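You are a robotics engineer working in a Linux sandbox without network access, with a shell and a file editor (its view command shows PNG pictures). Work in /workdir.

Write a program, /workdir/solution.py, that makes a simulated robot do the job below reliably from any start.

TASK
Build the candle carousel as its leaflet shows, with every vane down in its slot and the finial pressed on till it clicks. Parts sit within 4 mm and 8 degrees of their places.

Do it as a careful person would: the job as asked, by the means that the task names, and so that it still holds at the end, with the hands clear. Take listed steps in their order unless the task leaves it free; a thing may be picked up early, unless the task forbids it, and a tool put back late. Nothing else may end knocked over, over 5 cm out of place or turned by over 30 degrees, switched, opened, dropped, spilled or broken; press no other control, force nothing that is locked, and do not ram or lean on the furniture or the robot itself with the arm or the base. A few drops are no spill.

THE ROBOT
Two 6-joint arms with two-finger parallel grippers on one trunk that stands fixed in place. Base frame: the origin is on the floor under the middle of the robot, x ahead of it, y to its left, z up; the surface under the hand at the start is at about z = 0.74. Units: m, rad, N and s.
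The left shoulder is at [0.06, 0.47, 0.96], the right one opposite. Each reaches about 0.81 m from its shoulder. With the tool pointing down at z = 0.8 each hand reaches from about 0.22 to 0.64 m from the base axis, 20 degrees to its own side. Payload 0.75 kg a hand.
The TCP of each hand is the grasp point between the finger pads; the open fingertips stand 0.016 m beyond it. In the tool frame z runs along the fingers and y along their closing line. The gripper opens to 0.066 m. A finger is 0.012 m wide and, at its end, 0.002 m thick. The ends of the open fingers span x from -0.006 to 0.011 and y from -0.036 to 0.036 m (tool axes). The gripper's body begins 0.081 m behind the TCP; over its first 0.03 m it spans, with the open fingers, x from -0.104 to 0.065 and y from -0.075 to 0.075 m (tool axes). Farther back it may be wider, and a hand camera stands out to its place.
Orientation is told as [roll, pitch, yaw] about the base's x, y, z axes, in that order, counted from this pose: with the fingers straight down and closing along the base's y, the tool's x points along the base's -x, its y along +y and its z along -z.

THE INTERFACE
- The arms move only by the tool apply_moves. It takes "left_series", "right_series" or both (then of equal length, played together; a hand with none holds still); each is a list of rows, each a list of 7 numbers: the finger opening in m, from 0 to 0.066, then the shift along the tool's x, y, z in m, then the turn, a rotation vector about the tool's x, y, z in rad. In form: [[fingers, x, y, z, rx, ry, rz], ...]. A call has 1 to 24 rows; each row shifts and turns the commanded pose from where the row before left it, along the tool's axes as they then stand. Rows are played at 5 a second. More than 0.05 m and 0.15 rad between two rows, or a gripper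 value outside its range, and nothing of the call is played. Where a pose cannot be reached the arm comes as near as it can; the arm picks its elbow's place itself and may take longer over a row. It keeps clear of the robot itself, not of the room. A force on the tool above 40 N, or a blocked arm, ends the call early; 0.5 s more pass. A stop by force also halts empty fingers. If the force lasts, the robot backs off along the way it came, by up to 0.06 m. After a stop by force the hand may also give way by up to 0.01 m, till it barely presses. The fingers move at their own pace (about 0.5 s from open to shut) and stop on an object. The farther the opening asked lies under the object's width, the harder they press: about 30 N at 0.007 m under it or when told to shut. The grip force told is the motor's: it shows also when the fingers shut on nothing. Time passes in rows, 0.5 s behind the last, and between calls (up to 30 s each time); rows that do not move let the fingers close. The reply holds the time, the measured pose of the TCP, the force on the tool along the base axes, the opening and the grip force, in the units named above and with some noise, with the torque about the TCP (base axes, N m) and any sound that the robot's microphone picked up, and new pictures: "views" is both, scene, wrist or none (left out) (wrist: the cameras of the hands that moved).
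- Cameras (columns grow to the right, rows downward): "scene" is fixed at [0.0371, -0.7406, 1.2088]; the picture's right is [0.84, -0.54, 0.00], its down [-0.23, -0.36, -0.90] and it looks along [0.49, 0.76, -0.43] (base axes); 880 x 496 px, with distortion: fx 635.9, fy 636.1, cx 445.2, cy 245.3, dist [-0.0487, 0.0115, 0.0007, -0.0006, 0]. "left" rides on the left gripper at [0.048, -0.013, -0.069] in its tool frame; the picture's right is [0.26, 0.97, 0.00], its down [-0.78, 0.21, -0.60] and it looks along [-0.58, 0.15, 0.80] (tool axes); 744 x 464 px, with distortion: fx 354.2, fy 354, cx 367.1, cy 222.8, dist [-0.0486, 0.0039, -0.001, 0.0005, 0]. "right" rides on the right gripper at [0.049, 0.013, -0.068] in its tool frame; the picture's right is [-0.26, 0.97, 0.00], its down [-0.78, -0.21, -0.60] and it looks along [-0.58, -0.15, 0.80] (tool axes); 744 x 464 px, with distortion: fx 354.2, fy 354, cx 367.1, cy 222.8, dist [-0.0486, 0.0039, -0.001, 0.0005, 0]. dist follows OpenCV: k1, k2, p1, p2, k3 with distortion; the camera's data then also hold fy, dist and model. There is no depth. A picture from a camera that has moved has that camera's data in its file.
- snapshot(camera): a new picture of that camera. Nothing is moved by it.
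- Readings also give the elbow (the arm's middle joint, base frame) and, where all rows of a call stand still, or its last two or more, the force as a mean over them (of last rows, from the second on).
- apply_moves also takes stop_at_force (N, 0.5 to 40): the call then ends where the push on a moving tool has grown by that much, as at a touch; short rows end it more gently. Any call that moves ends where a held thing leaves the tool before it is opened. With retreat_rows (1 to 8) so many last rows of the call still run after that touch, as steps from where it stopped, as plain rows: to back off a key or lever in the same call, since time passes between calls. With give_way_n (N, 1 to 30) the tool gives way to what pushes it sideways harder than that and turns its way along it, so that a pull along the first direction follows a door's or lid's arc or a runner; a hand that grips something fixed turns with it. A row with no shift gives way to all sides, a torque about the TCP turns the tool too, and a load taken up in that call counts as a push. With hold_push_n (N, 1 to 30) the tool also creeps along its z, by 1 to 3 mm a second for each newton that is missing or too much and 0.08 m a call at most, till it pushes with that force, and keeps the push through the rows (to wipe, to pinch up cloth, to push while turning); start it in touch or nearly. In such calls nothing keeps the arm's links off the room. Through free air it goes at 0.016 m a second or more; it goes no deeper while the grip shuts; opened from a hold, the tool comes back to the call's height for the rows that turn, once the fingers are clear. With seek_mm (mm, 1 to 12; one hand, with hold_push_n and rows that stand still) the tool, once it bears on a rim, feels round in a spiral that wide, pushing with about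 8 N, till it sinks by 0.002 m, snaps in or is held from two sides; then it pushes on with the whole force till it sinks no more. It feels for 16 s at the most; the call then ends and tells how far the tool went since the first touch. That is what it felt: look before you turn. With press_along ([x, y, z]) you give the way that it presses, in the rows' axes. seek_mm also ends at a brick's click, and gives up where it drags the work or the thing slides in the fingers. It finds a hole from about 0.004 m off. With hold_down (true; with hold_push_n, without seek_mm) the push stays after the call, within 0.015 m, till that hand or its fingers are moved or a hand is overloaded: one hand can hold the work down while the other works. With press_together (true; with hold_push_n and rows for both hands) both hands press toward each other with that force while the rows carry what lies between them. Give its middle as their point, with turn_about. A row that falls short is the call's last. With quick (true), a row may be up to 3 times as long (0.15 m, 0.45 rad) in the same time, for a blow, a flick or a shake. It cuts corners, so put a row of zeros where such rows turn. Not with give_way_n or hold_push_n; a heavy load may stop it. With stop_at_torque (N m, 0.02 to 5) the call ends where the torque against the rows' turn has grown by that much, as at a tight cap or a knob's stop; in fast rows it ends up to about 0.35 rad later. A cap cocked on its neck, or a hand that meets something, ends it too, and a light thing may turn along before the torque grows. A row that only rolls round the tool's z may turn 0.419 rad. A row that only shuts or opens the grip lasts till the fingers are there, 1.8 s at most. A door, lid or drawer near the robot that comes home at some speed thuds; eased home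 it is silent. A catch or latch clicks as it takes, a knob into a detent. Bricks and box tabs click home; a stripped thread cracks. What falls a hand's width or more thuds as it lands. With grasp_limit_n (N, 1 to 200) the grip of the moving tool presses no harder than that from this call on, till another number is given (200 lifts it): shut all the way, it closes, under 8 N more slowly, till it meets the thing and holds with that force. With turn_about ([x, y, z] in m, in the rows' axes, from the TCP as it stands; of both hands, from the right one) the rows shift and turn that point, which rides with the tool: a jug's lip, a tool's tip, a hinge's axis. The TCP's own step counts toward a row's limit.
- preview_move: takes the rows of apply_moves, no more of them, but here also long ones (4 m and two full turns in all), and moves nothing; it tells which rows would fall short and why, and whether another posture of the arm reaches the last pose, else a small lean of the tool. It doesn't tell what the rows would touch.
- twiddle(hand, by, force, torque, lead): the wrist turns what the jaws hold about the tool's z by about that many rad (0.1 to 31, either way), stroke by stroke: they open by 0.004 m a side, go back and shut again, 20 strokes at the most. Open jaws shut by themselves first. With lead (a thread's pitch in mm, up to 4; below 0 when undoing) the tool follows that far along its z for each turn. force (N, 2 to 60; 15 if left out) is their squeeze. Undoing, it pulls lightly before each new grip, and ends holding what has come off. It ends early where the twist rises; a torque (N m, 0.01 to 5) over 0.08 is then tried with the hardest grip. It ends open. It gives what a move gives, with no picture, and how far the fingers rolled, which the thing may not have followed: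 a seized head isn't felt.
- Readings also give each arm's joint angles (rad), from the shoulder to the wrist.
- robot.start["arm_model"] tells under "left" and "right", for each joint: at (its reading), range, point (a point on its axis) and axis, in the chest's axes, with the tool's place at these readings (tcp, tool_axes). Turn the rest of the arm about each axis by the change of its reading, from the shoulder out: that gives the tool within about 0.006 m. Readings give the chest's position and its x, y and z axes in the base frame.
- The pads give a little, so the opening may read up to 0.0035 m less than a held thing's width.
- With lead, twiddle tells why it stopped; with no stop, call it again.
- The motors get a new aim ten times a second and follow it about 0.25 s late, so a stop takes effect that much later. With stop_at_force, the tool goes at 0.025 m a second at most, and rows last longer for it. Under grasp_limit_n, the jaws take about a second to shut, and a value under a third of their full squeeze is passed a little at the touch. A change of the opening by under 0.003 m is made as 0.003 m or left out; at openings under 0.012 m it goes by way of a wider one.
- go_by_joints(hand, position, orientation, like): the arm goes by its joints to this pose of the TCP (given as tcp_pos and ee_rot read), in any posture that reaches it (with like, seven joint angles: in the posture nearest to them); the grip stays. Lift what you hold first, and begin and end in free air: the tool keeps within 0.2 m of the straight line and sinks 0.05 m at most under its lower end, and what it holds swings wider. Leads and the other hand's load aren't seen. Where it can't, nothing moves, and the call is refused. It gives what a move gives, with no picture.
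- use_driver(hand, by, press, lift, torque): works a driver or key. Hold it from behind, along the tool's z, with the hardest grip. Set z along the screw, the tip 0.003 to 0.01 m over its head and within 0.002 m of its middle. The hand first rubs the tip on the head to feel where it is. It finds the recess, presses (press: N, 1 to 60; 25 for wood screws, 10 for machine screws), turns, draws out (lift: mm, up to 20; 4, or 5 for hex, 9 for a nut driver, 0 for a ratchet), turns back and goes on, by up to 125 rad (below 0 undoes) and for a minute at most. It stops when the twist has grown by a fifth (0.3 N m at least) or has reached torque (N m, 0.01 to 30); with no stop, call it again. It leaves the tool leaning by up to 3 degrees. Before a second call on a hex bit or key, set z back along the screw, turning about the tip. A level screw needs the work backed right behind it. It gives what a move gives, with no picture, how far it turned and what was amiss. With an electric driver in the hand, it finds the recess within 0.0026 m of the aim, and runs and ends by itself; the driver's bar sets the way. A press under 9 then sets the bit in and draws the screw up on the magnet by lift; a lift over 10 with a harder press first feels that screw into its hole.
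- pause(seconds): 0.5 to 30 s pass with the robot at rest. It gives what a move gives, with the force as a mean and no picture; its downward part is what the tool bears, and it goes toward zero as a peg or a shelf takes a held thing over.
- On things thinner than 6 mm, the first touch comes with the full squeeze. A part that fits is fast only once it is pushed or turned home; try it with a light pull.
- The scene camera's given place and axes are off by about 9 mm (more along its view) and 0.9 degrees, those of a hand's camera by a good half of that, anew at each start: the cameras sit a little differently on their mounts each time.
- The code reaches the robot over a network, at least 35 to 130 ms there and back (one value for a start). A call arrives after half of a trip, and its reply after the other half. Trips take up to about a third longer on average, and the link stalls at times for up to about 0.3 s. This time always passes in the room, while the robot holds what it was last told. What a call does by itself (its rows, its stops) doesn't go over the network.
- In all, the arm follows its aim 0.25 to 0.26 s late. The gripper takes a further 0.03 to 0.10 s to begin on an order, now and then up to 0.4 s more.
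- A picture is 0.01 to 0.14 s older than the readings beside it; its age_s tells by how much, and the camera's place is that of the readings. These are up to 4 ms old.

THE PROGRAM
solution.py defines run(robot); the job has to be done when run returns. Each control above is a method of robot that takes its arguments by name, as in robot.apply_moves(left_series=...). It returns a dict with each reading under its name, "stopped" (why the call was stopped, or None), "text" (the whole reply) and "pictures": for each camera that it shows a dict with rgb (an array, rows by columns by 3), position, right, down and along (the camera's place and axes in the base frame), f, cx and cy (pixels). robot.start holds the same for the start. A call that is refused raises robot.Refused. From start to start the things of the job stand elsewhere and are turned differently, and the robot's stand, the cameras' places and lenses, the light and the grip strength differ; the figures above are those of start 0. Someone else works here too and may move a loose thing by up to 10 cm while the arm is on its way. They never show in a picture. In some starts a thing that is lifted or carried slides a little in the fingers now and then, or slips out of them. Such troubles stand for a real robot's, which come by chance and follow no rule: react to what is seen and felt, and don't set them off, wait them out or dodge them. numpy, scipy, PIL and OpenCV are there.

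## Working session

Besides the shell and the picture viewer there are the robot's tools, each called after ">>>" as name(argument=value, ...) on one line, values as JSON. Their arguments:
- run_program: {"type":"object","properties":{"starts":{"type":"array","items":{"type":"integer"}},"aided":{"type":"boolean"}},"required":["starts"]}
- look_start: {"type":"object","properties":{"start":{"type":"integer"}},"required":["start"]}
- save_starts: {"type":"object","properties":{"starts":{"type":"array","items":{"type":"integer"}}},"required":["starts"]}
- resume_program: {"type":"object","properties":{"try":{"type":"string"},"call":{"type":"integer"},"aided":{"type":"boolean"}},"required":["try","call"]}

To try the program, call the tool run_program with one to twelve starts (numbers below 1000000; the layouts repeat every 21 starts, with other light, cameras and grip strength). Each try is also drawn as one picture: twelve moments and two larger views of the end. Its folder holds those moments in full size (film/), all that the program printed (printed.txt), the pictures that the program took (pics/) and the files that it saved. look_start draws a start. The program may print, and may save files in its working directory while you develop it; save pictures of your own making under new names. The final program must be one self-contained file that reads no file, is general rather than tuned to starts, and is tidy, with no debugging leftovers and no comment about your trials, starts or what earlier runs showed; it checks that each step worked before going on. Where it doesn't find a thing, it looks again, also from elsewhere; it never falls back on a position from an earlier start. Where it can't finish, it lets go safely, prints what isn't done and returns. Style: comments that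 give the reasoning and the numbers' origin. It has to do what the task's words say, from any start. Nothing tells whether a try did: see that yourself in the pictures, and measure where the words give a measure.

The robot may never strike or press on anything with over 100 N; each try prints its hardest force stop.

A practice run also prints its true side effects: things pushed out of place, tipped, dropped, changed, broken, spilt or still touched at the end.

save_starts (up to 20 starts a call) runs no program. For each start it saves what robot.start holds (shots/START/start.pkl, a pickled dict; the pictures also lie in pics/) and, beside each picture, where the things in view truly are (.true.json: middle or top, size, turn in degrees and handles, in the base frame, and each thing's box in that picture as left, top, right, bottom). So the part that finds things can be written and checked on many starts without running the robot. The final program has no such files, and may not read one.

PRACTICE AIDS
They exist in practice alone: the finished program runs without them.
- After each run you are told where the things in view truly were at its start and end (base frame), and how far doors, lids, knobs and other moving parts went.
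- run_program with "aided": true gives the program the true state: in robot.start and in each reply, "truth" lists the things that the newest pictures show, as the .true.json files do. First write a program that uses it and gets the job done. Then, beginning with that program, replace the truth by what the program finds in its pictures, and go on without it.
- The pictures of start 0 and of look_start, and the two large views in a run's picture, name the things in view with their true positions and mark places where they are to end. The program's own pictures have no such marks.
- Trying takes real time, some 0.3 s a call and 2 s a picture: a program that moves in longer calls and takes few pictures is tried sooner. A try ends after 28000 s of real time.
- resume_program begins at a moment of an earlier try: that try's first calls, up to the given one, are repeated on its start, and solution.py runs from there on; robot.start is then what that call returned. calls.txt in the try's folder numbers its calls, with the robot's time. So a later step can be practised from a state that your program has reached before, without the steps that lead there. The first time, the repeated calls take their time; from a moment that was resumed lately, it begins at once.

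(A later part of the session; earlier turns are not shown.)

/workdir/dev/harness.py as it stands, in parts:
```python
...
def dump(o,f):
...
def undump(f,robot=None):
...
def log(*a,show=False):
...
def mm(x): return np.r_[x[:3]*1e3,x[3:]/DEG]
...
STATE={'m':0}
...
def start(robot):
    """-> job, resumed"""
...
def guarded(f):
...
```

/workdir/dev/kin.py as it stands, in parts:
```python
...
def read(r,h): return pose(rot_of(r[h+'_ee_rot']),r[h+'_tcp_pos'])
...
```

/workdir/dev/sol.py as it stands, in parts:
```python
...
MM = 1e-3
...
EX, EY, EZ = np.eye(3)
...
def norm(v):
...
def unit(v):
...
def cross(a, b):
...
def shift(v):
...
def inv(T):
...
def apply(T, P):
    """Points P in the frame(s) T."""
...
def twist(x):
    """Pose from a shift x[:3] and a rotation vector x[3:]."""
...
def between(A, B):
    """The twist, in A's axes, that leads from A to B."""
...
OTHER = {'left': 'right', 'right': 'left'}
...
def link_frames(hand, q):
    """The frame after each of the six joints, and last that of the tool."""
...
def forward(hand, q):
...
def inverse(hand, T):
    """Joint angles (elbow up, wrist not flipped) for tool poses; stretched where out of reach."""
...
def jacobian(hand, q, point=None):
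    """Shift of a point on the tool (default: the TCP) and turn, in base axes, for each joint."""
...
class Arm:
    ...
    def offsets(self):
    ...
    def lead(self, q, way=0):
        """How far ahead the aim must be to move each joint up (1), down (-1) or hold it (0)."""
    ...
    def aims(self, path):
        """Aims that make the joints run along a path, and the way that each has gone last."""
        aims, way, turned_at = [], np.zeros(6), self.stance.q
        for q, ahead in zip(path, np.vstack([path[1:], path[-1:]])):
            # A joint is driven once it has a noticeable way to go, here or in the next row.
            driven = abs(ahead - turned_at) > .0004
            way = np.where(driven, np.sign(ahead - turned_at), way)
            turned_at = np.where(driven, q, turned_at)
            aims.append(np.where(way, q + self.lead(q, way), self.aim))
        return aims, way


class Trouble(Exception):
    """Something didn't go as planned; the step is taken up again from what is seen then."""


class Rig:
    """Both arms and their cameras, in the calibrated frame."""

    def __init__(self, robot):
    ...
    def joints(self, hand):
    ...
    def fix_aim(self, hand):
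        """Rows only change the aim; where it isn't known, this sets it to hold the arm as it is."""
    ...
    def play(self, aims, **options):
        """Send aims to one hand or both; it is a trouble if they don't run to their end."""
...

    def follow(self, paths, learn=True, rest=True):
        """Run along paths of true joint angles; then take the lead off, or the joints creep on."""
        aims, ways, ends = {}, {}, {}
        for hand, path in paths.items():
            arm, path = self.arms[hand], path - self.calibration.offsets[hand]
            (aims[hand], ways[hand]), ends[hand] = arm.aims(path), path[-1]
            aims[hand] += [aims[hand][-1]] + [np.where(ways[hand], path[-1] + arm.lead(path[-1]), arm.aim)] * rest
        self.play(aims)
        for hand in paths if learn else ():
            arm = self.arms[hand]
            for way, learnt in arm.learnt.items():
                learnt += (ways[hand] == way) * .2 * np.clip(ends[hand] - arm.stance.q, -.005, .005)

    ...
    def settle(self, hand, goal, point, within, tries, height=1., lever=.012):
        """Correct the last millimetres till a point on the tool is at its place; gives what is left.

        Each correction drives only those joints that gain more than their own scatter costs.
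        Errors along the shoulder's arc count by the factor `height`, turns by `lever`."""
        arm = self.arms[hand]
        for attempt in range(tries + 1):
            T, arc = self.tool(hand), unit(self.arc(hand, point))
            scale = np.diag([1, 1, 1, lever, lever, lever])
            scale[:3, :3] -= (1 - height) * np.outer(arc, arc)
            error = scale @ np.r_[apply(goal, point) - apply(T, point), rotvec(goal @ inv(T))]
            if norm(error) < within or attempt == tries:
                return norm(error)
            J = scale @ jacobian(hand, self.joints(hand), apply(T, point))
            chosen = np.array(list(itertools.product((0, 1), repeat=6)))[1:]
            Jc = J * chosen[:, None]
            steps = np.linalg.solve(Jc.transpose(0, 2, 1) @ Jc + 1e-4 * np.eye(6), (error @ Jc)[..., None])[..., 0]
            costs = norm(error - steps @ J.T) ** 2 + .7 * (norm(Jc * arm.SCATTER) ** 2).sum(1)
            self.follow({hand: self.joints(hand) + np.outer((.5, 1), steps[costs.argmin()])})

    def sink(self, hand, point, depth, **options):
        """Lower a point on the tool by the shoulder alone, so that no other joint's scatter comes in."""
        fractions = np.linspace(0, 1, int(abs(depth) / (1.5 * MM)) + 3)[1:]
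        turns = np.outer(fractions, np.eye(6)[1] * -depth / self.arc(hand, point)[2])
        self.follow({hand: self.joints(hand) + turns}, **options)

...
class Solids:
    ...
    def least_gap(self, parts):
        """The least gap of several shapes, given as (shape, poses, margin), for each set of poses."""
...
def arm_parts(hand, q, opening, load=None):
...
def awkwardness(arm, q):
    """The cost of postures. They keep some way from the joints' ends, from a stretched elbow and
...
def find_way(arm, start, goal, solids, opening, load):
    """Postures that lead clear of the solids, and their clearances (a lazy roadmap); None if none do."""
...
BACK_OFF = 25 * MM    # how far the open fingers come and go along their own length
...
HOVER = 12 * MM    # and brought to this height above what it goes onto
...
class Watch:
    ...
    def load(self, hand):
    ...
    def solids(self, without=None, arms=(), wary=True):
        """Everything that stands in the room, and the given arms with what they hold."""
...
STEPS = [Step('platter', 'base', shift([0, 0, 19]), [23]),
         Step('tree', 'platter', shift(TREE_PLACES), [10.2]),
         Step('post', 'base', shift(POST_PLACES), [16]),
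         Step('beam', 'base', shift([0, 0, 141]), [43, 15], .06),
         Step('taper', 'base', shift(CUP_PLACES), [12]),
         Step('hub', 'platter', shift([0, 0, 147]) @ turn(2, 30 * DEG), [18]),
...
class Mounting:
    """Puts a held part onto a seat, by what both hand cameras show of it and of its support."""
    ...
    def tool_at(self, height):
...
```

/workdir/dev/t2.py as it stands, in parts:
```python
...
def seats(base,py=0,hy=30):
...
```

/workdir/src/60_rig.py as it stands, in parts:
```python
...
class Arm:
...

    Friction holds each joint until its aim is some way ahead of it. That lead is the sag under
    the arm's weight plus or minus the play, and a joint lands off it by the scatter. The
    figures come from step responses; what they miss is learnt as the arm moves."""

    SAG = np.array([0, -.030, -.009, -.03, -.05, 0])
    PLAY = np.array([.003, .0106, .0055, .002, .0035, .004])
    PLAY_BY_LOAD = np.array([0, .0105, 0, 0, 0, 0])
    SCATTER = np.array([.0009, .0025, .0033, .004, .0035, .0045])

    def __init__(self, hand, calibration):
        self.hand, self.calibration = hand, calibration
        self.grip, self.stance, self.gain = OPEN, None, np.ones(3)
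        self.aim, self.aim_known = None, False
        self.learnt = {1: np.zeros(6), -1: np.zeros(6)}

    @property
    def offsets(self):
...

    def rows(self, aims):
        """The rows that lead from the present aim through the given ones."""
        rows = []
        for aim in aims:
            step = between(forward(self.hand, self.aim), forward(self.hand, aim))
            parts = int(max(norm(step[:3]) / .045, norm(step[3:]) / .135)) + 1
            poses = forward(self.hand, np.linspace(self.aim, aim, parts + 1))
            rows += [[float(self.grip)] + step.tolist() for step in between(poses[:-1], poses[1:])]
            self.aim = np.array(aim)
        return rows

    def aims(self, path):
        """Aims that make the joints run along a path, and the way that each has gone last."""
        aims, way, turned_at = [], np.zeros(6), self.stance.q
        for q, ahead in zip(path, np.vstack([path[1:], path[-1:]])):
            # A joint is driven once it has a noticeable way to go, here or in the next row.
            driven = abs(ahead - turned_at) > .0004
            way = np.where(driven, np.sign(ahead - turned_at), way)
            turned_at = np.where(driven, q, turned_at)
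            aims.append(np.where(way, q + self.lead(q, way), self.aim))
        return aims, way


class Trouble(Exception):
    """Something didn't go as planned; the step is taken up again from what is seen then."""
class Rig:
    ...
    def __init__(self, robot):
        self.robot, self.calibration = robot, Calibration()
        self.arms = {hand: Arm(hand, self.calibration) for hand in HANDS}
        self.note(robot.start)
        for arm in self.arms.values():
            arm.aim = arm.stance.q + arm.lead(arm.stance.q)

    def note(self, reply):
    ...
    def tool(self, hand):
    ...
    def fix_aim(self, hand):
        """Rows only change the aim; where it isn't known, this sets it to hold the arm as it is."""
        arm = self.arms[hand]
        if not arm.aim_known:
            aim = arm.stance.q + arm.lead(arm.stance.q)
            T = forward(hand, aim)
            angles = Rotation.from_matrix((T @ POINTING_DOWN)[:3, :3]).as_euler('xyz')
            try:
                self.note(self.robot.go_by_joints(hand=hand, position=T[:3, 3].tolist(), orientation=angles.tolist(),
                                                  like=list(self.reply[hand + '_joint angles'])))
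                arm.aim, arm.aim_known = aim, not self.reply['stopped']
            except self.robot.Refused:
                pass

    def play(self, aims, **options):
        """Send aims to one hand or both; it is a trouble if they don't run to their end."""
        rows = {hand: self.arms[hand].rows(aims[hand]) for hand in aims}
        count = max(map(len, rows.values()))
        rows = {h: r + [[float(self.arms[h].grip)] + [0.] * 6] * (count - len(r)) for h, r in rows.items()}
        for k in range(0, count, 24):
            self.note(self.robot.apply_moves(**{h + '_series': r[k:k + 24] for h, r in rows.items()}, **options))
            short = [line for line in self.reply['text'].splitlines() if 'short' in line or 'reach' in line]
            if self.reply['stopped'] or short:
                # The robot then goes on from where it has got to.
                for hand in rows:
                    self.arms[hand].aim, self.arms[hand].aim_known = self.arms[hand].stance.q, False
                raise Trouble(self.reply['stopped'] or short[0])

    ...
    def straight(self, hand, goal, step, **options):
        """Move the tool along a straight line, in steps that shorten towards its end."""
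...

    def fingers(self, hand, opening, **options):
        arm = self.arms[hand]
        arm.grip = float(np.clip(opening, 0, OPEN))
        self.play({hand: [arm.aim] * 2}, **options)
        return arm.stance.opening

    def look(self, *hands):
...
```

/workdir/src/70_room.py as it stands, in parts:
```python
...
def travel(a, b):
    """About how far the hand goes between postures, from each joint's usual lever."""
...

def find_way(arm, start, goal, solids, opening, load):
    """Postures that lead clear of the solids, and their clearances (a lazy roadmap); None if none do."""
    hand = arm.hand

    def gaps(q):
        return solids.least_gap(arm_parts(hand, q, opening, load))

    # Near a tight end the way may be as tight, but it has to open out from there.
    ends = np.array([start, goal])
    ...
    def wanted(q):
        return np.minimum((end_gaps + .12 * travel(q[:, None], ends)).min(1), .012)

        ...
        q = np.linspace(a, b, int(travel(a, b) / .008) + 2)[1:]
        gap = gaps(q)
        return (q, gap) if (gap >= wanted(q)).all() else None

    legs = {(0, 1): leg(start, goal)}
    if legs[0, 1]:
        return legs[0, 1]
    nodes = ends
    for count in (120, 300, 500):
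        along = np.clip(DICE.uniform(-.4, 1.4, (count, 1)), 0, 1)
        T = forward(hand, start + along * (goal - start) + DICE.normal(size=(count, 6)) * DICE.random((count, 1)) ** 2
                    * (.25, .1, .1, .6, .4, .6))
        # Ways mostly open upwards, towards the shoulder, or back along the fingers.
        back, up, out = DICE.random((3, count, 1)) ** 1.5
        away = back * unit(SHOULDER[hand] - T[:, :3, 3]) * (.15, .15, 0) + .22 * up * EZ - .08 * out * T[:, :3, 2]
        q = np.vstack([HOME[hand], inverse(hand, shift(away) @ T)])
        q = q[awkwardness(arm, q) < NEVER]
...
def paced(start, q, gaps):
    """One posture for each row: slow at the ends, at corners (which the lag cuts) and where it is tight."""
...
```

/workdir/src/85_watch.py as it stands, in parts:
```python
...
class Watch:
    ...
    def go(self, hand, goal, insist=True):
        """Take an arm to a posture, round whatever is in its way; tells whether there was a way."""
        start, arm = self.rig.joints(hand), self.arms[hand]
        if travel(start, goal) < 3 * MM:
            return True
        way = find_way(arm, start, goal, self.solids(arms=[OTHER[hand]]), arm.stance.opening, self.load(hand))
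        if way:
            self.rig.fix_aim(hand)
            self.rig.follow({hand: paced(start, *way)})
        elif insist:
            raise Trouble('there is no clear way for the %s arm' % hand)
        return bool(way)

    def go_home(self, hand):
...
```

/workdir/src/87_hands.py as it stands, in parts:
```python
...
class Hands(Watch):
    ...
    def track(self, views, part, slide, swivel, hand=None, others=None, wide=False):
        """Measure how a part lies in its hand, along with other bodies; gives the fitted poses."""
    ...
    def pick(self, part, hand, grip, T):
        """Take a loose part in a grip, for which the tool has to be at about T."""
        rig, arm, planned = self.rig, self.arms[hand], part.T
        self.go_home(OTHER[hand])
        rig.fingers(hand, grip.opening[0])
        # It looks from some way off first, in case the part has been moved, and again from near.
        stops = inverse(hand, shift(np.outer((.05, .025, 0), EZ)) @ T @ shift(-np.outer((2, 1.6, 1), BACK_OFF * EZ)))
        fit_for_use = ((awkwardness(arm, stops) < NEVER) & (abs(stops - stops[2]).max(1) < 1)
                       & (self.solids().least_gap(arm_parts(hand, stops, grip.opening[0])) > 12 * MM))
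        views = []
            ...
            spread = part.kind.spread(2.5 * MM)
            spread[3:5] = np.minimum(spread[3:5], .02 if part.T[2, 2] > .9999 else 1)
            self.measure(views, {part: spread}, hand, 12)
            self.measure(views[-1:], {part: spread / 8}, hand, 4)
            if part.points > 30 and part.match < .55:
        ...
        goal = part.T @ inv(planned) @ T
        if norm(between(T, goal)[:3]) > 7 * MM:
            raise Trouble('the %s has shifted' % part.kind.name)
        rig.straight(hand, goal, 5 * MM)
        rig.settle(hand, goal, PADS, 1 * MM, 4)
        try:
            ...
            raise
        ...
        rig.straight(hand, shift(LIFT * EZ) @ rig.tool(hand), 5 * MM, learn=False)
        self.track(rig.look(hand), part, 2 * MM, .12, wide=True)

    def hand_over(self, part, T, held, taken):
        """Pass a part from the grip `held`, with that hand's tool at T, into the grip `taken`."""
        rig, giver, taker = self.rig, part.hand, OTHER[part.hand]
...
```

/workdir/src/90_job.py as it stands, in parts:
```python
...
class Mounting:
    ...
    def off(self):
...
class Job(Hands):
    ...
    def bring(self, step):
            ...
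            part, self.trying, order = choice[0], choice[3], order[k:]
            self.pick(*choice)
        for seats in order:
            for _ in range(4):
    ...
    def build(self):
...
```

>>> run_program(starts=[2], aided=true)

```text
start 2: the program ran to its end; ended at 466 s after 214 calls; force stops 0; side effects: none; picture: runs/018_start2/film.png
truly, at the start (base frame, m): carousel platter middle [0.619, -0.327, 0.83], turned 4.0 degrees; wooden tree middle [0.657, -0.151, 0.768], turned 3.0 degrees; wooden tree middle [0.596, -0.119, 0.776], turned 128.0 degrees; wooden tree middle [0.657, -0.069, 0.768], turned 26.0 degrees; turned post middle [0.378, -0.14, 0.818], turned -90.0 degrees; turned post middle [0.378, -0.2, 0.818], turned -90.0 degrees; cross beam middle [0.313, 0.03, 0.753], turned -90.0 degrees; small taper middle [0.303, -0.14, 0.784], turned -90.0 degrees; small taper middle [0.303, -0.19, 0.784], turned -90.0 degrees; small taper middle [0.303, -0.24, 0.784], turned -90.0 degrees; small taper middle [0.303, -0.29, 0.784], turned -90.0 degrees; rotor hub middle [0.456, -0.284, 0.763], turned -2.0 degrees; rotor vane middle [0.448, 0.345, 0.759], turned -155.0 degrees; rotor vane middle [0.324, 0.241, 0.759], turned -110.0 degrees; rotor vane middle [0.43, 0.23, 0.761], turned 1.0 degrees; rotor vane middle [0.586, 0.339, 0.758], turned -153.0 degrees
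truly, at the end (base frame, m): carousel platter middle [0.619, -0.327, 0.83], turned 4.0 degrees; wooden tree middle [0.657, -0.151, 0.768], turned 3.0 degrees; wooden tree middle [0.596, -0.119, 0.776], turned 128.0 degrees; wooden tree middle [0.657, -0.069, 0.768], turned 26.0 degrees; turned post middle [0.378, -0.14, 0.818], turned -90.0 degrees; turned post middle [0.378, -0.2, 0.818], turned -90.0 degrees; cross beam middle [0.313, 0.03, 0.753], turned -90.0 degrees; small taper middle [0.303, -0.14, 0.784], turned -90.0 degrees; small taper middle [0.303, -0.19, 0.784], turned -90.0 degrees; small taper middle [0.303, -0.24, 0.784], turned -90.0 degrees; small taper middle [0.303, -0.29, 0.784], turned -90.0 degrees; rotor hub middle [0.456, -0.284, 0.763], turned -2.0 degrees; rotor vane middle [0.448, 0.345, 0.759], turned -155.0 degrees; rotor vane middle [0.324, 0.241, 0.759], turned -110.0 degrees; rotor vane middle [0.43, 0.23, 0.761], turned 1.0 degrees; rotor vane middle [0.586, 0.339, 0.758], turned -153.0 degrees
P1 0 0 mean [ 0.9 -1.4  2.4 -0.9  0.3  0.8] way [-0.7 -0.7 -1.3  0.3  0.5  0.2] sd [1.2 3.3 7.4 3.4 5.5 3.2] sink [0.3 5.2 6.1 1.6 4.9 0.1]
P1 0.007 0 mean [ 0.6  0.6 -1.1  0.1  0.2  0.6] way [-0.2  0.1  1.6  0.4  0.5  0.6] sd [0.9 2.8 4.3 2.5 3.5 2. ] sink [0.6 3.  3.  4.1 5.6 0.1]
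P1 0.007 2 mean [ 0.3 -0.9 -0.8 -0.9  1.6  0.3] way [-0.1  1.6  0.9  0.9 -0.8 -0.3] sd [0.6 2.5 5.4 2.4 4.1 2.7] sink [0.3 1.1 8.8 5.1 7.4 3.4]
P1 0.012 2 mean [ 0.7  0.2 -4.9 -1.2  3.5  2.1] way [ 0.1  2.4  0.2 -0.1 -1.3 -2.1] sd [0.6 1.8 3.4 1.4 3.6 1.5] sink [0.4 3.1 2.1 1.5 3.2 3.7]
P1 0.02 2 mean [ 0.6  1.2 -7.6 -1.   7.   0.8] way [ 0.4  1.7 -4.4 -1.2 -2.1 -4.5] sd [0.7 2.3 2.5 2.3 1.9 2.5] sink [0.2 3.8 7.3 2.6 8.4 6. ]
P2 0 0 mean [-0.  -0.6 -1.9 -0.2  3.   0.6] way [-0.7  0.2  0.2  0.4  0.5  0.7] sd [1.4 1.3 1.7 3.1 2.4 2.5] sink [0.3 1.9 0.4 6.3 1.5 1. ]
P2 0.007 0 mean [-0.  -1.9 -0.9 -0.3  2.4  0.4] way [-0.5  0.8 -0.9  0.1 -0.8  0.2] sd [0.9 1.  1.9 2.9 2.7 3.3] sink [0.2 4.3 0.9 1.9 2.2 1.7]
P2 0.007 2 mean [ 0.5 -3.8  4.  -0.8  0.2  2.3] way [ 0.5 -0.1  1.3  0.4  2.2 -1.5] sd [0.9 1.  1.4 1.9 2.8 3.2] sink [0.3 8.1 2.3 3.3 3.7 1.9]
P2 0.012 2 mean [ 0.2 -7.8 11.   0.7 -3.8  1.2] way [ 0.5 -1.6  0.5 -0.3  0.8 -2.2] sd [0.8 2.2 1.9 1.8 2.8 4.4] sink [0.3 8.9 0.3 2.7 1.6 2.2]
P2 0.02 2 mean [ 0.8 -8.9  9.8 -0.3 -1.9 -0.3] way [ 0.5 -1.7 -6.1  0.6  0.2 -1.5] sd [0.9 1.5 2.3 2.7 2.6 3.6] sink [ 0.2 10.   0.7  4.3  2.1  3.6]
P3 0 0 mean [ 0.2 -6.5  9.5 -0.7 -1.7  4. ] way [-0.2 -3.  -4.1 -1.2  1.   1.5] sd [1.2 2.5 1.9 6.3 3.3 4.7] sink [ 0.3  8.8  0.6 16.3  3.9 18.1]
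P3 0.007 0 mean [ 1.1 -8.6  7.5 -5.2 -0.   8.2] way [-0.  -3.2 -5.8  1.5  1.8 -2.9] sd [ 0.9  1.   2.3  8.6  2.6 10. ] sink [0.3 9.1 0.5 4.9 1.3 5.8]
P3 0.007 2 mean [ 2.4 -7.   7.  -2.7 -1.9  5.7] way [ 0.4 -2.9 -4.5  3.5  0.9 -2.7] sd [ 0.7  2.1  1.3  7.6  1.5 10. ] sink [ 0.4  9.1  0.8 16.2  3.3 14.1]
P3 0.012 2 mean [ 2.  -7.6  5.4 -9.8 -0.3 14.2] way [  0.9  -1.3  -0.7  -4.    0.6 -14.2] sd [1.3 0.9 2.7 7.5 1.9 6.7] sink [ 0.6  9.3  1.6 12.4  2.7 11.8]
P3 0.02 2 mean [ 2.  -6.3  6.1 -4.9 -0.5  6.6] way [-0.6 -4.2 -4.8  2.4  0.2  5.8] sd [0.4 2.  1.4 9.6 1.8 7.9] sink [ 0.2  9.1  0.4 11.7  1.4 12. ]
```

```bash
cd /workdir; cat > /tmp/a.py <<'E'
from sol import *
import pickle
np.set_printoptions(precision=1,suppress=True,linewidth=200)
o=pickle.load(open('runs/018_start2/out.pkl','rb'))
P={'P1':[0,.5,.7,0,1.2,0],'P2':[0,.2,1.5,0,1.,0],'P3':[0,.2,1.9,.3,.3,0]}
for k,(L,S) in o.items():
    q=np.array(P[k[0]]);J=jacobian('left',q,link_frames('left',q)[4][:3,3]);e=L[:,:6]@J.T*1e3
    print(k,'wrist x',' '.join('%4.1f'%v for v in e[:,0]),'| z',' '.join('%4.1f'%v for v in e[:,2]))
E
./py /tmp/a.py; sed -n '88,112p' runs/018_start2/calls.txt | cut -c1-150 | head -8
```

```text
('P1', 0, 0) wrist x  0.3  0.8 -0.4  0.1 -0.4 -2.0 -0.1 -1.2  0.7  0.0 | z -0.2 -1.0  1.0 -0.0  0.4  3.5 -1.7 -0.1 -2.0  0.3
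('P1', 0.007, 0) wrist x  0.3 -0.2 -0.2 -0.7  0.1  0.2 -0.6 -0.1 -0.2  2.2 | z -1.3  0.3  0.4  0.8  1.1  0.3  1.2  0.2  0.6 -3.1
('P1', 0.007, 2) wrist x -0.9 -0.8  0.3 -0.8  0.1  1.0 -0.7 -0.9 -0.1 -1.1 | z  1.4  1.6 -1.2  0.7  0.1  0.1  1.3  1.1 -0.5  1.9
('P1', 0.012, 2) wrist x -1.0 -1.1  0.3 -0.9 -0.4 -1.6 -0.7  1.2 -1.8  1.1 | z  2.3  1.7 -0.1  2.7  0.9  2.1  1.2 -1.1  3.7 -0.6
('P1', 0.02, 2) wrist x -0.3 -1.5 -0.5 -0.4  1.5 -2.6 -0.6  0.2 -0.6  0.4 | z  1.2  3.7  1.9  1.4 -1.1  4.8  1.5  0.8  1.8 -0.1
('P2', 0, 0) wrist x -0.4 -0.2 -0.4  0.3  0.1 -0.4  0.3 -0.4  0.2  0.3 | z  0.7  1.1  1.2  0.5  1.2  0.2  0.4  1.6  0.5  0.8
('P2', 0.007, 0) wrist x -0.6 -0.3 -0.0 -0.6 -0.2 -0.6 -0.1 -0.7 -0.4 -0.8 | z  1.8  1.1  0.8  2.3 -1.1  2.1  0.5  1.4  0.7  1.2
('P2', 0.007, 2) wrist x -0.9 -0.9 -0.8 -0.9 -1.1 -0.8 -1.7 -0.8 -2.3 -0.6 | z -0.4 -0.1 -0.1  0.3  1.4  0.4  0.5  0.6  1.2  0.3
('P2', 0.012, 2) wrist x -2.0 -2.1 -2.4 -3.1 -2.5 -2.9 -1.9 -2.8 -0.9 -2.6 | z -0.4  0.0 -0.9  1.9  0.3  1.6 -0.3 -0.3 -3.3  0.8
('P2', 0.02, 2) wrist x -2.7 -3.5 -2.5 -2.1 -2.5 -3.1 -1.4 -1.9 -2.4 -3.2 | z  0.5  1.7 -0.1  0.2 -0.2  3.3 -1.2 -0.1  1.2  2.2
('P3', 0, 0) wrist x -2.0 -2.7 -2.1 -2.6 -1.7 -2.2 -2.3 -1.6 -3.0 -2.8 | z -1.4  0.8  0.4  0.4 -0.1  1.1  0.3 -2.0 -0.5  0.9
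('P3', 0.007, 0) wrist x -2.3 -2.1 -2.5 -1.6 -2.3 -2.7 -2.2 -2.3 -2.0 -2.6 | z  2.1  1.9 -0.0  2.7  1.4  0.8  0.9  0.9  0.9  1.3
('P3', 0.007, 2) wrist x -2.4 -1.7 -1.4 -2.0 -1.8 -2.0 -2.0 -1.5 -3.0 -1.9 | z  1.0  0.3  0.2  0.9  1.7  0.5  0.4 -0.9  2.4  1.5
('P3', 0.012, 2) wrist x -1.8 -2.4 -2.1 -2.1 -1.3 -2.1 -1.9 -1.8 -0.9 -1.8 | z  1.1  2.3  1.2 -0.5  0.8  0.4  3.2  0.7  2.3  3.0
('P3', 0.02, 2) wrist x -2.0 -2.0 -0.9 -1.3 -1.7 -1.8 -1.8 -2.4 -2.1 -1.7 | z  0.8  1.7  0.2 -0.2  1.0  0.6  1.5  2.1  0.5 -0.3
88 186.2 s apply_moves
89 187.6 s apply_moves
90 188.9 s apply_moves
91 190.3 s apply_moves
92 191.6 s apply_moves
93 193.0 s apply_moves
94 194.3 s apply_moves
95 195.7 s apply_moves
```

```bash
cd /workdir; cat > solution.py <<'E'
import sys;sys.path.insert(0,'/workdir/dev')
from sol import *
import pickle;np.set_printoptions(precision=1,suppress=True,linewidth=200)
def run(robot):
    rig=Rig(robot);h='left';arm=rig.arms[h];out={};E=np.eye(6);rng=np.random.default_rng(1)
    rig.fix_aim(h)
    def follow(path,d,slow):
        aims,way=arm.aims(path)
        aims+=[aims[-1]]*2+[np.where(way,path[-1]+arm.lead(path[-1]),arm.aim)]
        if slow:
            A=[arm.aim]
            for a in aims: A+=list(np.linspace(A[-1],a,int(abs(a-A[-1]).max()/slow)+2)[1:])
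            aims=A[1:]
        aims=np.array(aims);n=len(aims)
        aims[:-1,5]+=d*(-1)**np.arange(n-1)[::-1]*-(way[5] or 1)
        rig.play({h:list(aims)});return way
    def goto(g):
        a=rig.joints(h);rig.follow({h:a+(np.array(g)-a)*np.linspace(0,1,20)[1:,None]},learn=False)
    for name,P,sets in (('P3',[0,.2,1.9,.3,.3,0],((0,0),(.007,.003))),('P2',[0,.2,1.5,0,1.,0],((0,0),(0,.003),(.007,.003),(.012,.003),(.012,.006))),('P1',[0,.5,.7,0,1.2,0],((0,0),(.007,.003),(.012,.003)))):
        goto(P)
        for d,slow in sets:
            L=[];S=[]
            for k in range(10):
                q0=arm.stance.q;want=np.array(P)+rng.choice([-1,1],6)*rng.uniform(.003,.012,6)
                way=follow(q0+np.outer((.5,1),want-q0),d,slow);L.append(np.r_[arm.stance.q-want,way])
            for k in range(4):
                q0=arm.stance.q;w=E[1]*.016*(-1)**k
                follow(q0+np.outer(np.linspace(0,1,8)[1:],w),d,slow);S.append(arm.stance.q-q0-w)
            L=np.array(L);S=np.array(S);out[name,d,slow]=L,S
            r=np.array([L[:,j]-np.c_[np.ones(10),L[:,6+j]]@np.linalg.lstsq(np.c_[np.ones(10),L[:,6+j]],L[:,j],rcond=None)[0] for j in range(6)])
            print(name,d,slow,'mean',L[:,:6].mean(0)*1e3,'way',(L[:,:6]*L[:,6:]).mean(0)*1e3,'sd',r.std(1)*1.12e3,'sink',np.sqrt((S**2).mean(0))*1e3)
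    pickle.dump(out,open('out.pkl','wb'))
E
```

```text
(no output)
```

>>> resume_program(try="018_start2", call=214, aided=true)

```text
start 2: the program ran to its end; ended at 1028 s after 159 calls; force stops 0; side effects: none; picture: runs/019_start2/film.png
truly, at the start (base frame, m): carousel platter middle [0.619, -0.327, 0.83], turned 4.0 degrees; wooden tree middle [0.657, -0.151, 0.768], turned 3.0 degrees; wooden tree middle [0.596, -0.119, 0.776], turned 128.0 degrees; wooden tree middle [0.657, -0.069, 0.768], turned 26.0 degrees; turned post middle [0.378, -0.14, 0.818], turned -90.0 degrees; turned post middle [0.378, -0.2, 0.818], turned -90.0 degrees; cross beam middle [0.313, 0.03, 0.753], turned -90.0 degrees; small taper middle [0.303, -0.14, 0.784], turned -90.0 degrees; small taper middle [0.303, -0.19, 0.784], turned -90.0 degrees; small taper middle [0.303, -0.24, 0.784], turned -90.0 degrees; small taper middle [0.303, -0.29, 0.784], turned -90.0 degrees; rotor hub middle [0.456, -0.284, 0.763], turned -2.0 degrees; rotor vane middle [0.448, 0.345, 0.759], turned -155.0 degrees; rotor vane middle [0.324, 0.241, 0.759], turned -110.0 degrees; rotor vane middle [0.43, 0.23, 0.761], turned 1.0 degrees; rotor vane middle [0.586, 0.339, 0.758], turned -153.0 degrees
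truly, at the end (base frame, m): carousel platter middle [0.619, -0.327, 0.83], turned 4.0 degrees; wooden tree middle [0.657, -0.151, 0.768], turned 3.0 degrees; wooden tree middle [0.596, -0.119, 0.776], turned 128.0 degrees; wooden tree middle [0.657, -0.069, 0.768], turned 26.0 degrees; turned post middle [0.378, -0.14, 0.818], turned -90.0 degrees; turned post middle [0.378, -0.2, 0.818], turned -90.0 degrees; cross beam middle [0.313, 0.03, 0.753], turned -90.0 degrees; small taper middle [0.303, -0.14, 0.784], turned -90.0 degrees; small taper middle [0.303, -0.19, 0.784], turned -90.0 degrees; small taper middle [0.303, -0.24, 0.784], turned -90.0 degrees; small taper middle [0.303, -0.29, 0.784], turned -90.0 degrees; rotor hub middle [0.456, -0.284, 0.763], turned -2.0 degrees; rotor vane middle [0.448, 0.345, 0.759], turned -155.0 degrees; rotor vane middle [0.324, 0.241, 0.759], turned -110.0 degrees; rotor vane middle [0.43, 0.23, 0.761], turned 1.0 degrees; rotor vane middle [0.586, 0.339, 0.758], turned -153.0 degrees
P3 0 0 mean [-1.1  1.7 -0.1  0.8 -1.2 -1.4] way [ 0.7  0.6 -0.6  2.3 -0.1  3.4] sd [1.2 1.1 1.7 8.2 2.7 7.4] sink [0.5 3.2 0.5 5.9 3.9 8. ]
P3 0.007 0.003 mean [-0.7  1.  -2.4 -3.6  2.9  4.7] way [ 0.9  1.2 -0.4  1.3  1.5  2.8] sd [ 0.9  1.6  1.3 11.4  2.4 11.2] sink [ 0.4  1.9  0.7  8.5  2.  11.3]
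P2 0 0 mean [ 3.2  0.7 -2.2 -4.4  5.8  5.6] way [-0.5  0.6  0.  -0.7 -3.4 -1.2] sd [1.4 1.6 2.8 2.5 2.1 3.6] sink [0.3 1.6 1.  1.9 1.  1.5]
P2 0 0.003 mean [ 1.7  3.7 -1.6 -2.6 -0.3  2.6] way [ 0.1  0.6  0.8 -0.6  1.5 -0.6] sd [1.2 3.  3.1 2.5 4.5 3.1] sink [0.6 4.9 1.1 3.8 3.1 3.2]
P2 0.007 0.003 mean [-1.8  5.1 -1.6 -0.1 -2.5 -0.2] way [ 1.1 -2.1  2.   0.9  0.2  0.6] sd [1.1 3.6 2.9 2.2 3.4 2. ] sink [0.2 5.3 1.5 2.7 3.6 0.9]
P2 0.012 0.003 mean [-5.1  6.3 -7.3  7.4  3.3 -7.1] way [-2.9 -0.6 -1.6 -1.8 -1.4 -4.7] sd [1.1 1.5 2.5 2.6 2.9 4.1] sink [0.3 8.2 1.5 3.  2.4 2.7]
P2 0.012 0.006 mean [-5.1  6.9 -9.   4.8  0.2 -6.4] way [-0.3 -3.6 -2.5 -2.5 -0.2 -4.6] sd [1.  1.5 1.9 2.2 2.1 2.1] sink [0.6 7.7 0.8 1.6 2.1 2.4]
P1 0 0 mean [-3.5  3.1 -4.3  3.9 -1.5 -2.9] way [-1.2  0.4 -1.4 -1.6  1.8  0.5] sd [1.7 3.6 4.4 1.9 3.7 2.3] sink [ 0.3  8.  10.5  2.3  6.1  0.1]
P1 0.007 0.003 mean [ -1.5  14.3 -26.8   1.9   8.3   0.4] way [ -0.5  -2.6 -22.3  -0.5  -8.8  -0.9] sd [2.2 3.5 6.4 2.6 5.4 2.8] sink [ 0.2 18.3  6.4  1.7  5.6  2.4]
P1 0.012 0.003 mean [ -0.6  19.4 -38.4  -0.1  16.2   4.8] way [  0.2  -8.5 -38.4   1.  -13.   -4.3] sd [1.  3.6 6.6 2.  7.7 2.2] sink [ 0.3 23.4  3.1  1.8  1.6  3. ]
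```

```bash
cd /workdir; python - <<'E'
p='src/60_rig.py';s=open(p).read()
old=s[s.index('    def rows(self, aims):'):s.index('    def aims(self, path):')]
new='''    def take_aim(self, aim, known):
        self.aim, self.command, self.aim_known = aim, forward(self.hand, aim), known

    def rows(self, aims):
        """The rows that lead from the present aim through the given ones."""
        rows = []
        for aim in aims:
            step = between(self.command, forward(self.hand, aim))
            parts = int(max(norm(step[:3]) / .045, norm(step[3:]) / .135)) + 1
            for T in forward(self.hand, np.linspace(self.aim, aim, parts + 1)[1:]):
                # Rows are rounded on their way. Each makes up for the last, or the errors would add up.
                step = between(self.command, T)
                step = np.r_[step[:3].round(4), step[3:].round(3)]
                rows.append([float(self.grip)] + step.tolist())
                self.command = self.command @ twist(step)
            self.aim = np.array(aim)
        return rows

'''
s=s.replace(old,new)
s=s.replace("        self.aim, self.aim_known = None, False\n","        self.aim, self.command, self.aim_known = None, None, False\n")
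s=s.replace("            arm.aim = arm.stance.q + arm.lead(arm.stance.q)\n","            arm.take_aim(arm.stance.q + arm.lead(arm.stance.q), False)\n")
s=s.replace("                arm.aim, arm.aim_known = aim, not self.reply['stopped']\n","                arm.take_aim(aim, not self.reply['stopped'])\n")
s=s.replace("self.arms[hand].aim, self.arms[hand].aim_known = self.arms[hand].stance.q, False","self.arms[hand].take_aim(self.arms[hand].stance.q, False)")
open(p,'w').write(s)
E
./py -c "import harness"
```

```text
(no output)
```

>>> resume_program(try="018_start2", call=214, aided=true)

```text
start 2: the program ran to its end; ended at 1008 s after 145 calls; force stops 0; side effects: none; picture: runs/020_start2/film.png
truly, at the start (base frame, m): carousel platter middle [0.619, -0.327, 0.83], turned 4.0 degrees; wooden tree middle [0.657, -0.151, 0.768], turned 3.0 degrees; wooden tree middle [0.596, -0.119, 0.776], turned 128.0 degrees; wooden tree middle [0.657, -0.069, 0.768], turned 26.0 degrees; turned post middle [0.378, -0.14, 0.818], turned -90.0 degrees; turned post middle [0.378, -0.2, 0.818], turned -90.0 degrees; cross beam middle [0.313, 0.03, 0.753], turned -90.0 degrees; small taper middle [0.303, -0.14, 0.784], turned -90.0 degrees; small taper middle [0.303, -0.19, 0.784], turned -90.0 degrees; small taper middle [0.303, -0.24, 0.784], turned -90.0 degrees; small taper middle [0.303, -0.29, 0.784], turned -90.0 degrees; rotor hub middle [0.456, -0.284, 0.763], turned -2.0 degrees; rotor vane middle [0.448, 0.345, 0.759], turned -155.0 degrees; rotor vane middle [0.324, 0.241, 0.759], turned -110.0 degrees; rotor vane middle [0.43, 0.23, 0.761], turned 1.0 degrees; rotor vane middle [0.586, 0.339, 0.758], turned -153.0 degrees
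truly, at the end (base frame, m): carousel platter middle [0.619, -0.327, 0.83], turned 4.0 degrees; wooden tree middle [0.657, -0.151, 0.768], turned 3.0 degrees; wooden tree middle [0.596, -0.119, 0.776], turned 128.0 degrees; wooden tree middle [0.657, -0.069, 0.768], turned 26.0 degrees; turned post middle [0.378, -0.14, 0.818], turned -90.0 degrees; turned post middle [0.378, -0.2, 0.818], turned -90.0 degrees; cross beam middle [0.313, 0.03, 0.753], turned -90.0 degrees; small taper middle [0.303, -0.14, 0.784], turned -90.0 degrees; small taper middle [0.303, -0.19, 0.784], turned -90.0 degrees; small taper middle [0.303, -0.24, 0.784], turned -90.0 degrees; small taper middle [0.303, -0.29, 0.784], turned -90.0 degrees; rotor hub middle [0.456, -0.284, 0.763], turned -2.0 degrees; rotor vane middle [0.448, 0.345, 0.759], turned -155.0 degrees; rotor vane middle [0.324, 0.241, 0.759], turned -110.0 degrees; rotor vane middle [0.43, 0.23, 0.761], turned 1.0 degrees; rotor vane middle [0.586, 0.339, 0.758], turned -153.0 degrees
P3 0 0 mean [ 0.4 -1.5  2.3 -3.  -1.6  2.1] way [ 0.1  0.9 -0.6  0.2  1.2  1.8] sd [1.7 1.  2.1 7.9 3.3 8.6] sink [ 0.3  2.2  0.6 23.6  3.  26.7]
P3 0.007 0.003 mean [ 0.1 -0.3  1.3 -3.5 -0.   2.6] way [ 0.9  2.  -0.2  1.8 -0.1 -0.9] sd [ 1.   0.8  1.8 13.   2.5 14.6] sink [ 0.5  1.3  0.2 14.4  1.9  8.7]
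P2 0 0 mean [ 1.1  0.3  0.6 -2.1  2.8  1.7] way [ 0.1  0.5 -0.8  0.8 -0.   2.3] sd [1.3 0.8 1.8 2.7 3.5 2. ] sink [0.5 1.7 0.7 3.7 5.5 4.7]
P2 0 0.003 mean [ 1.4  0.4 -0.4 -1.7  1.1  1.7] way [1.  1.3 2.3 0.5 1.6 1.3] sd [0.8 2.1 1.6 2.4 2.4 2.4] sink [0.5 2.5 0.8 2.1 4.3 0.6]
P2 0.007 0.003 mean [ 1.5  0.7 -0.4 -3.6  2.5  3.3] way [ 0.6  2.1  1.4 -1.8 -0.4 -0.5] sd [0.6 1.  1.3 1.9 2.1 3.6] sink [0.2 2.5 1.2 5.8 2.2 5.9]
P2 0.012 0.003 mean [ 2.3  0.7 -0.5 -6.6  1.   6.1] way [ 0.3  2.1  0.6 -1.1  0.1 -3. ] sd [0.8 0.8 1.4 2.8 0.9 4.4] sink [0.6 2.1 1.2 2.1 0.6 5.5]
P2 0.012 0.006 mean [ 1.6 -0.7  1.  -6.1 -0.1  6.5] way [ 0.1  2.  -0.2 -1.1  0.9 -5.1] sd [0.8 1.3 1.6 2.8 1.7 2.4] sink [0.3 2.  0.6 4.  1.7 6.7]
P1 0 0 mean [ 1.7 -1.2  2.3 -4.6 -1.7  2.7] way [-1.   1.7  0.7 -0.8  1.   1.6] sd [1.  3.  4.9 3.3 4.1 3. ] sink [0.2 2.6 7.7 1.  3.6 1. ]
P1 0.007 0.003 mean [ 1.9 -0.2  4.1 -4.4 -1.8  4.7] way [ 0.8  2.5  0.9 -0.8 -1.2 -3.5] sd [0.6 1.3 3.8 2.  3.5 2.2] sink [ 0.3  3.4 10.   1.   7.4  0.1]
P1 0.012 0.003 mean [ 2.1 -1.7  4.2 -3.1 -2.3  1.3] way [ 0.6  1.5 -2.1 -0.4  1.4 -1.2] sd [0.4 1.4 3.9 1.9 4.7 2.7] sink [0.3 4.  2.4 1.5 2.2 2.6]
```

```bash
cd /workdir; cat > /tmp/a.py <<'E'
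from sol import *
import pickle
np.set_printoptions(precision=2,suppress=True,linewidth=200)
o=pickle.load(open('runs/020_start2/out.pkl','rb'))
P={'P1':[0,.5,.7,0,1.2,0],'P2':[0,.2,1.5,0,1.,0],'P3':[0,.2,1.9,.3,.3,0]}
for k,(L,S) in o.items():
    q=np.array(P[k[0]]);J=jacobian('left',q,apply(forward('left',q),np.array([0,0,.02])))[:3];a=unit(J[:,1]);B=np.array([cross(EY,a),EY,a])@J*1e3
    print(k,'moves sd',(L[:,:6]@B.T).std(0),'sinks rms',np.sqrt(((S@B.T)**2).mean(0)))
E
./py /tmp/a.py
```

```text
('P3', 0, 0) moves sd [0.67 0.93 0.96] sinks rms [0.6 1.4 1.5]
('P3', 0.007, 0.003) moves sd [0.53 0.77 1.19] sinks rms [0.36 0.88 0.85]
('P2', 0, 0) moves sd [0.42 0.57 0.48] sinks rms [0.98 0.47 0.86]
('P2', 0, 0.003) moves sd [0.67 0.64 0.8 ] sinks rms [0.86 0.52 1.03]
('P2', 0.007, 0.003) moves sd [0.47 0.58 1.1 ] sinks rms [0.66 0.99 1.67]
('P2', 0.012, 0.003) moves sd [0.46 0.65 1.12] sinks rms [0.32 0.45 1.02]
('P2', 0.012, 0.006) moves sd [0.37 0.5  1.08] sinks rms [0.36 0.8  0.93]
('P1', 0, 0) moves sd [0.38 0.86 2.2 ] sinks rms [0.65 0.23 2.29]
('P1', 0.007, 0.003) moves sd [0.37 0.4  1.8 ] sinks rms [0.7  0.4  2.91]
('P1', 0.012, 0.003) moves sd [0.43 0.53 1.15] sinks rms [0.37 0.45 2.65]
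```

```bash
cd /workdir; python - <<'E'
p='src/60_rig.py';s=open(p).read()
old=s[s.index('    def follow(self, paths'):s.index('        self.play(aims)\n')]
new='''    def follow(self, paths, learn=True, fine=False):
        """Run along paths of true joint angles; then take the lead off, or the joints creep on."""
        aims, ways, ends = {}, {}, {}
        for hand, path in paths.items():
            arm, path = self.arms[hand], path - self.calibration.offsets[hand]
            (aims[hand], ways[hand]), ends[hand] = arm.aims(path), path[-1]
            aims[hand] += [aims[hand][-1], np.where(ways[hand], path[-1] + arm.lead(path[-1]), arm.aim)]
            if fine:
                aims[hand] = arm.smoothed(aims[hand], ways[hand][5] or 1)
'''
s=s.replace(old,new)
s=s.replace('''        return aims, way

''','''        return aims, way

    def smoothed(self, aims, way):
        """The robot renews its motors' aims only once they are 1 mm or 9 mrad off, and then with a
        jerk. Short steps keep the jerks small, and a quiver of the last joint keeps them coming."""
        steps = np.vstack([np.linspace(a, b, int(abs(b - a).max() / .004) + 2)[1:] for a, b in zip([self.aim] + aims, aims)])
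        steps[:-1, 5] += .012 * way * (-1) ** np.arange(len(steps) - 1, 0, -1)
        return steps

''',1)
s=s.replace("np.outer((.5, 1), steps[costs.argmin()])})","np.outer((.5, 1), steps[costs.argmin()])}, fine=True)")
s=s.replace("self.follow({hand: self.joints(hand) + turns}, **options)","self.follow({hand: self.joints(hand) + turns}, fine=True, **options)")
open(p,'w').write(s)
E
cat > dev/way.py <<'E'
from harness import *
import sol
def probe(job,hand,goal):
    arm=job.arms[hand];start=job.rig.joints(hand);so=job.solids(arms=[OTHER[hand]]);load=job.load(hand)
    print('start',start.round(2).tolist(),'goal',goal.round(2).tolist(),'awk',awkwardness(arm,np.array([start,goal])))
    q=np.linspace(start,goal,12);print('gaps',so.least_gap(arm_parts(hand,q,arm.stance.opening,load))*1e3)
    for name,part in zip('f1 f2 palm upper fore load'.split(),arm_parts(hand,q,arm.stance.opening,load)):
        g=so.least_gap([part])
        if g.min()<.012: print(name,g*1e3)
    for k in range(4):
        t=time.time();w=find_way(arm,start,goal,so,arm.stance.opening,load);print(bool(w) and len(w[0]),'%.1f'%(time.time()-t),end='; ')
    print()
if __name__=='__main__':
    j=undump('runs/016_start2/tr_0618.pkl');part=j.load('left');step=STEPS[6]
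    m=Mounting(j,step,step.seats[0],part);probe(j,'left',inverse('left',m.tool_at(step.entries[0]+HOVER)))
    for n in (793,826):
        j=undump('runs/016_start2/tr_%04d.pkl'%n);probe(j,'left',inverse('left',j.trying@shift(-BACK_OFF*EZ)))
E
./py dev/way.py
```

```text
start [-0.51, 0.28, 2.29, -1.29, 0.2, 0.54] goal [-0.83, 0.85, 0.54, 0.15, 1.39, -0.35] awk [0.7 0.3]
gaps [ 16.   16.   -3.8  -4.7  -2.3  -4.9  -1.2 -10.4 -10.6  -9.6  -8.3   9.8]
f1 [ 16.   16.   16.   16.    7.5  -0.6  -1.2 -10.4 -10.6  -9.6   6.3  16. ]
f2 [ 16.   16.   16.   16.   12.6   7.6  -1.2  -9.7 -10.2  -8.5   8.5  16. ]
palm [16.  16.  16.  12.2 -2.3 -4.9 -5.4 -2.7 14.  16.  16.  16. ]
load [ 16.   16.   -3.8  -4.7  10.5  -1.2  -5.   -0.5 -10.9 -10.7  -8.3   9.8]
130 0.8; 137 0.2; 135 0.4; 133 0.2; 
start [-0.33, 0.45, 2.1, 2.46, 0.23, 2.77] goal [-0.32, 0.59, 2.0, 2.61, 0.3, 2.63] awk [0.9 0.7]
gaps [12.1 10.8 11.2 11.5 11.3 11.1  8.8  5.5  4.4  4.5  4.6  4.8]
f1 [16.  16.  16.  16.  15.5 12.2  9.   5.7  4.4  4.5  4.6  4.8]
f2 [16.  16.  16.  16.  15.2 12.   8.8  5.5  5.2  5.1  5.   4.8]
palm [12.1 10.8 11.2 11.5 11.3 11.1 11.5 11.9 11.1 11.5 11.9 10.9]
False 4.8; False 5.2; False 4.8; False 4.4; 
start [-0.34, 0.46, 2.09, 2.4, 0.24, 2.83] goal [-0.33, 0.59, 2.0, 2.58, 0.3, 2.66] awk [0.9 0.6]
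gaps [12.2 12.5 12.8 13.1 12.3 11.2  8.1  5.2  3.7  3.9  4.   4.2]
f1 [16.  16.  16.  16.  14.7 11.5  8.4  5.2  3.7  3.9  4.   4.2]
f2 [16.  16.  16.  16.  14.3 11.2  8.1  6.   5.9  5.7  5.5  5.4]
palm [12.2 12.5 12.8 13.1 12.3 12.6 13.  12.5 12.6 12.9 13.3 10.8]
False 4.9; False 4.8; False 4.7; False 4.8; 
```

```bash
cd /workdir; python - <<'E'
def sub(p,*pairs):
    s=open(p).read()
    for a,b in zip(pairs[::2],pairs[1::2]):
        assert s.count(a)==1,(p,a,s.count(a));s=s.replace(a,b)
    open(p,'w').write(s)
open('dev/ed.py','w').write('''def sub(p,*pairs):
    import glob
    p=glob.glob('/workdir/src/%s*'%p)[0] if p[0].isdigit() else p
    s=open(p).read()
    for a,b in zip(pairs[::2],pairs[1::2]):
        assert s.count(a)==1,(p,a,s.count(a));s=s.replace(a,b)
    open(p,'w').write(s)
def cut(p,a,b,new):
    import glob
    p=glob.glob('/workdir/src/%s*'%p)[0] if p[0].isdigit() else p
    s=open(p).read();assert s.count(a)==1,(p,a,s.count(a));i=s.index(a);j=s.index(b,i) if b else len(s)
    open(p,'w').write(s[:i]+new+s[j:])
''')
sub('src/70_room.py','def find_way(arm, start, goal, solids, opening, load):','def find_way(arm, start, goal, solids, opening, load, caution):',
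"(end_gaps + .12 * travel(q[:, None], ends)).min(1), .012)","(end_gaps + .12 * caution * travel(q[:, None], ends)).min(1), .004 + .008 * caution)",
"for count in (120, 300, 500):","for count in (120, 400):")
sub('src/85_watch.py',"""        way = find_way(arm, start, goal, self.solids(arms=[OTHER[hand]]), arm.stance.opening, self.load(hand))
        if way:
            self.rig.fix_aim(hand)
            self.rig.follow({hand: paced(start, *way)})
        elif insist:
            raise Trouble('there is no clear way for the %s arm' % hand)
        return bool(way)
""","""        for caution in (1, .6, .35, .15) if insist else (1,):
            way = find_way(arm, start, goal, self.solids(arms=[OTHER[hand]]), arm.stance.opening, self.load(hand), caution)
            if way:
                self.rig.fix_aim(hand)
                self.rig.follow({hand: paced(start, *way)})
                return True
        if insist:
            raise Trouble('there is no clear way for the %s arm' % hand)
        return False
""")
sub('src/60_rig.py',"    SCATTER = np.array([.0009, .0025, .0033, .004, .0035, .0045])\n","    SCATTER = np.array([.0009, .002, .0025, .003, .0025, .0035])\n    STIFFNESS = np.array([43, 265, 227, 78, 37, 10.])   # N m for each radian of lead\n",
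"    def fingers(self, hand","""    def press(self, hand, goal, point, force):
        \"\"\"Push a point on the tool straight down. An aim that simply lay below it would push the soft
        arm sideways too; so each joint is given the lead that makes its own share of the force.\"\"\"
        arm, q = self.arms[hand], inverse(hand, goal)
        J = jacobian(hand, q, apply(goal, point))
        way = -np.sign(np.linalg.inv(J)[:, 2]) * (force > 0)
        aim = q - arm.offsets + arm.lead(q, way) - force * J[2] / arm.STIFFNESS
        self.play({hand: list(np.linspace(arm.aim, aim, 8)[1:]) + [aim] * 3})

    def fingers(self, hand""")
sub('src/87_hands.py',"""        if norm(between(T, goal)[:3]) > 7 * MM:
            raise Trouble('the %s has shifted' % part.kind.name)
""","""        if norm(between(T, goal) * (1, 1, 1, .03, .03, .03)) > 8 * MM:
            return False
        if norm(between(rig.tool(hand), goal)[:2]) > 2.5 * MM:
            rig.straight(hand, goal @ shift(-BACK_OFF * EZ), 4 * MM)
""","""        self.track(rig.look(hand), part, 2 * MM, .12, wide=True)

    def hand_over""","""        self.track(rig.look(hand), part, 2 * MM, .12, wide=True)
        return True

    def hand_over""",'''"""Take a loose part in a grip, for which the tool has to be at about T."""''','''"""Take a loose part in a grip, with the tool at about T; False if it lies too far from there."""''')
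sub('src/90_job.py',"""            self.pick(*choice)
""","""            if not self.pick(*choice):
                self.trying = None
                raise Trouble('the %s has shifted' % step.kind.name)
""")
E
cat > solution.py <<'E'
import sys;sys.path.insert(0,'/workdir/dev')
from harness import *
def lower(s):
    rig,hand=s.rig,s.hand
    goal=s.tool_at(s.off()[2]);log('gap',mm(s.off()))
    for F in (0,5,10,15,20,25,30):
        rig.press(hand,goal,s.point,F)
        log('press',F,'F',np.array(rig.reply[hand+'_ft_force']),(rig.tool(hand)-goal)[:3,3]*1e3,mm(between(goal,rig.tool(hand)))[3:],rig.reply[hand+'_opening'],[k for k in rig.reply if 'left' not in k and 'right' not in k],[l for l in rig.reply['text'].splitlines() if not l.startswith(('left','right','chest','t:'))])
        c='click' in rig.reply['text']
        log('off',mm(s.look()))
        if c: break
    rig.press(hand,rig.tool(hand),s.point,0);log('relaxed',(rig.tool(hand)-goal)[:3,3]*1e3,mm(s.look()))
Mounting.lower=lower
def run(robot):
    job,resumed=start(robot);STATE['most']=2
    def f():
        for a in job.arms.values(): a.take_aim(a.aim,False)
        import sol;del STEPS[6:8]
        job.build()
    guarded(f)
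E
echo "016_start2 554" > resume.txt; tail -2 runs/016_start2/calls.txt; head -2 runs/016_start2/calls.txt; ./py -c "import harness"
```

```text
833 1432.8 s apply_moves
834 1432.8 s snapshot
1 5.5 s apply_moves
2 8.4 s apply_moves
```

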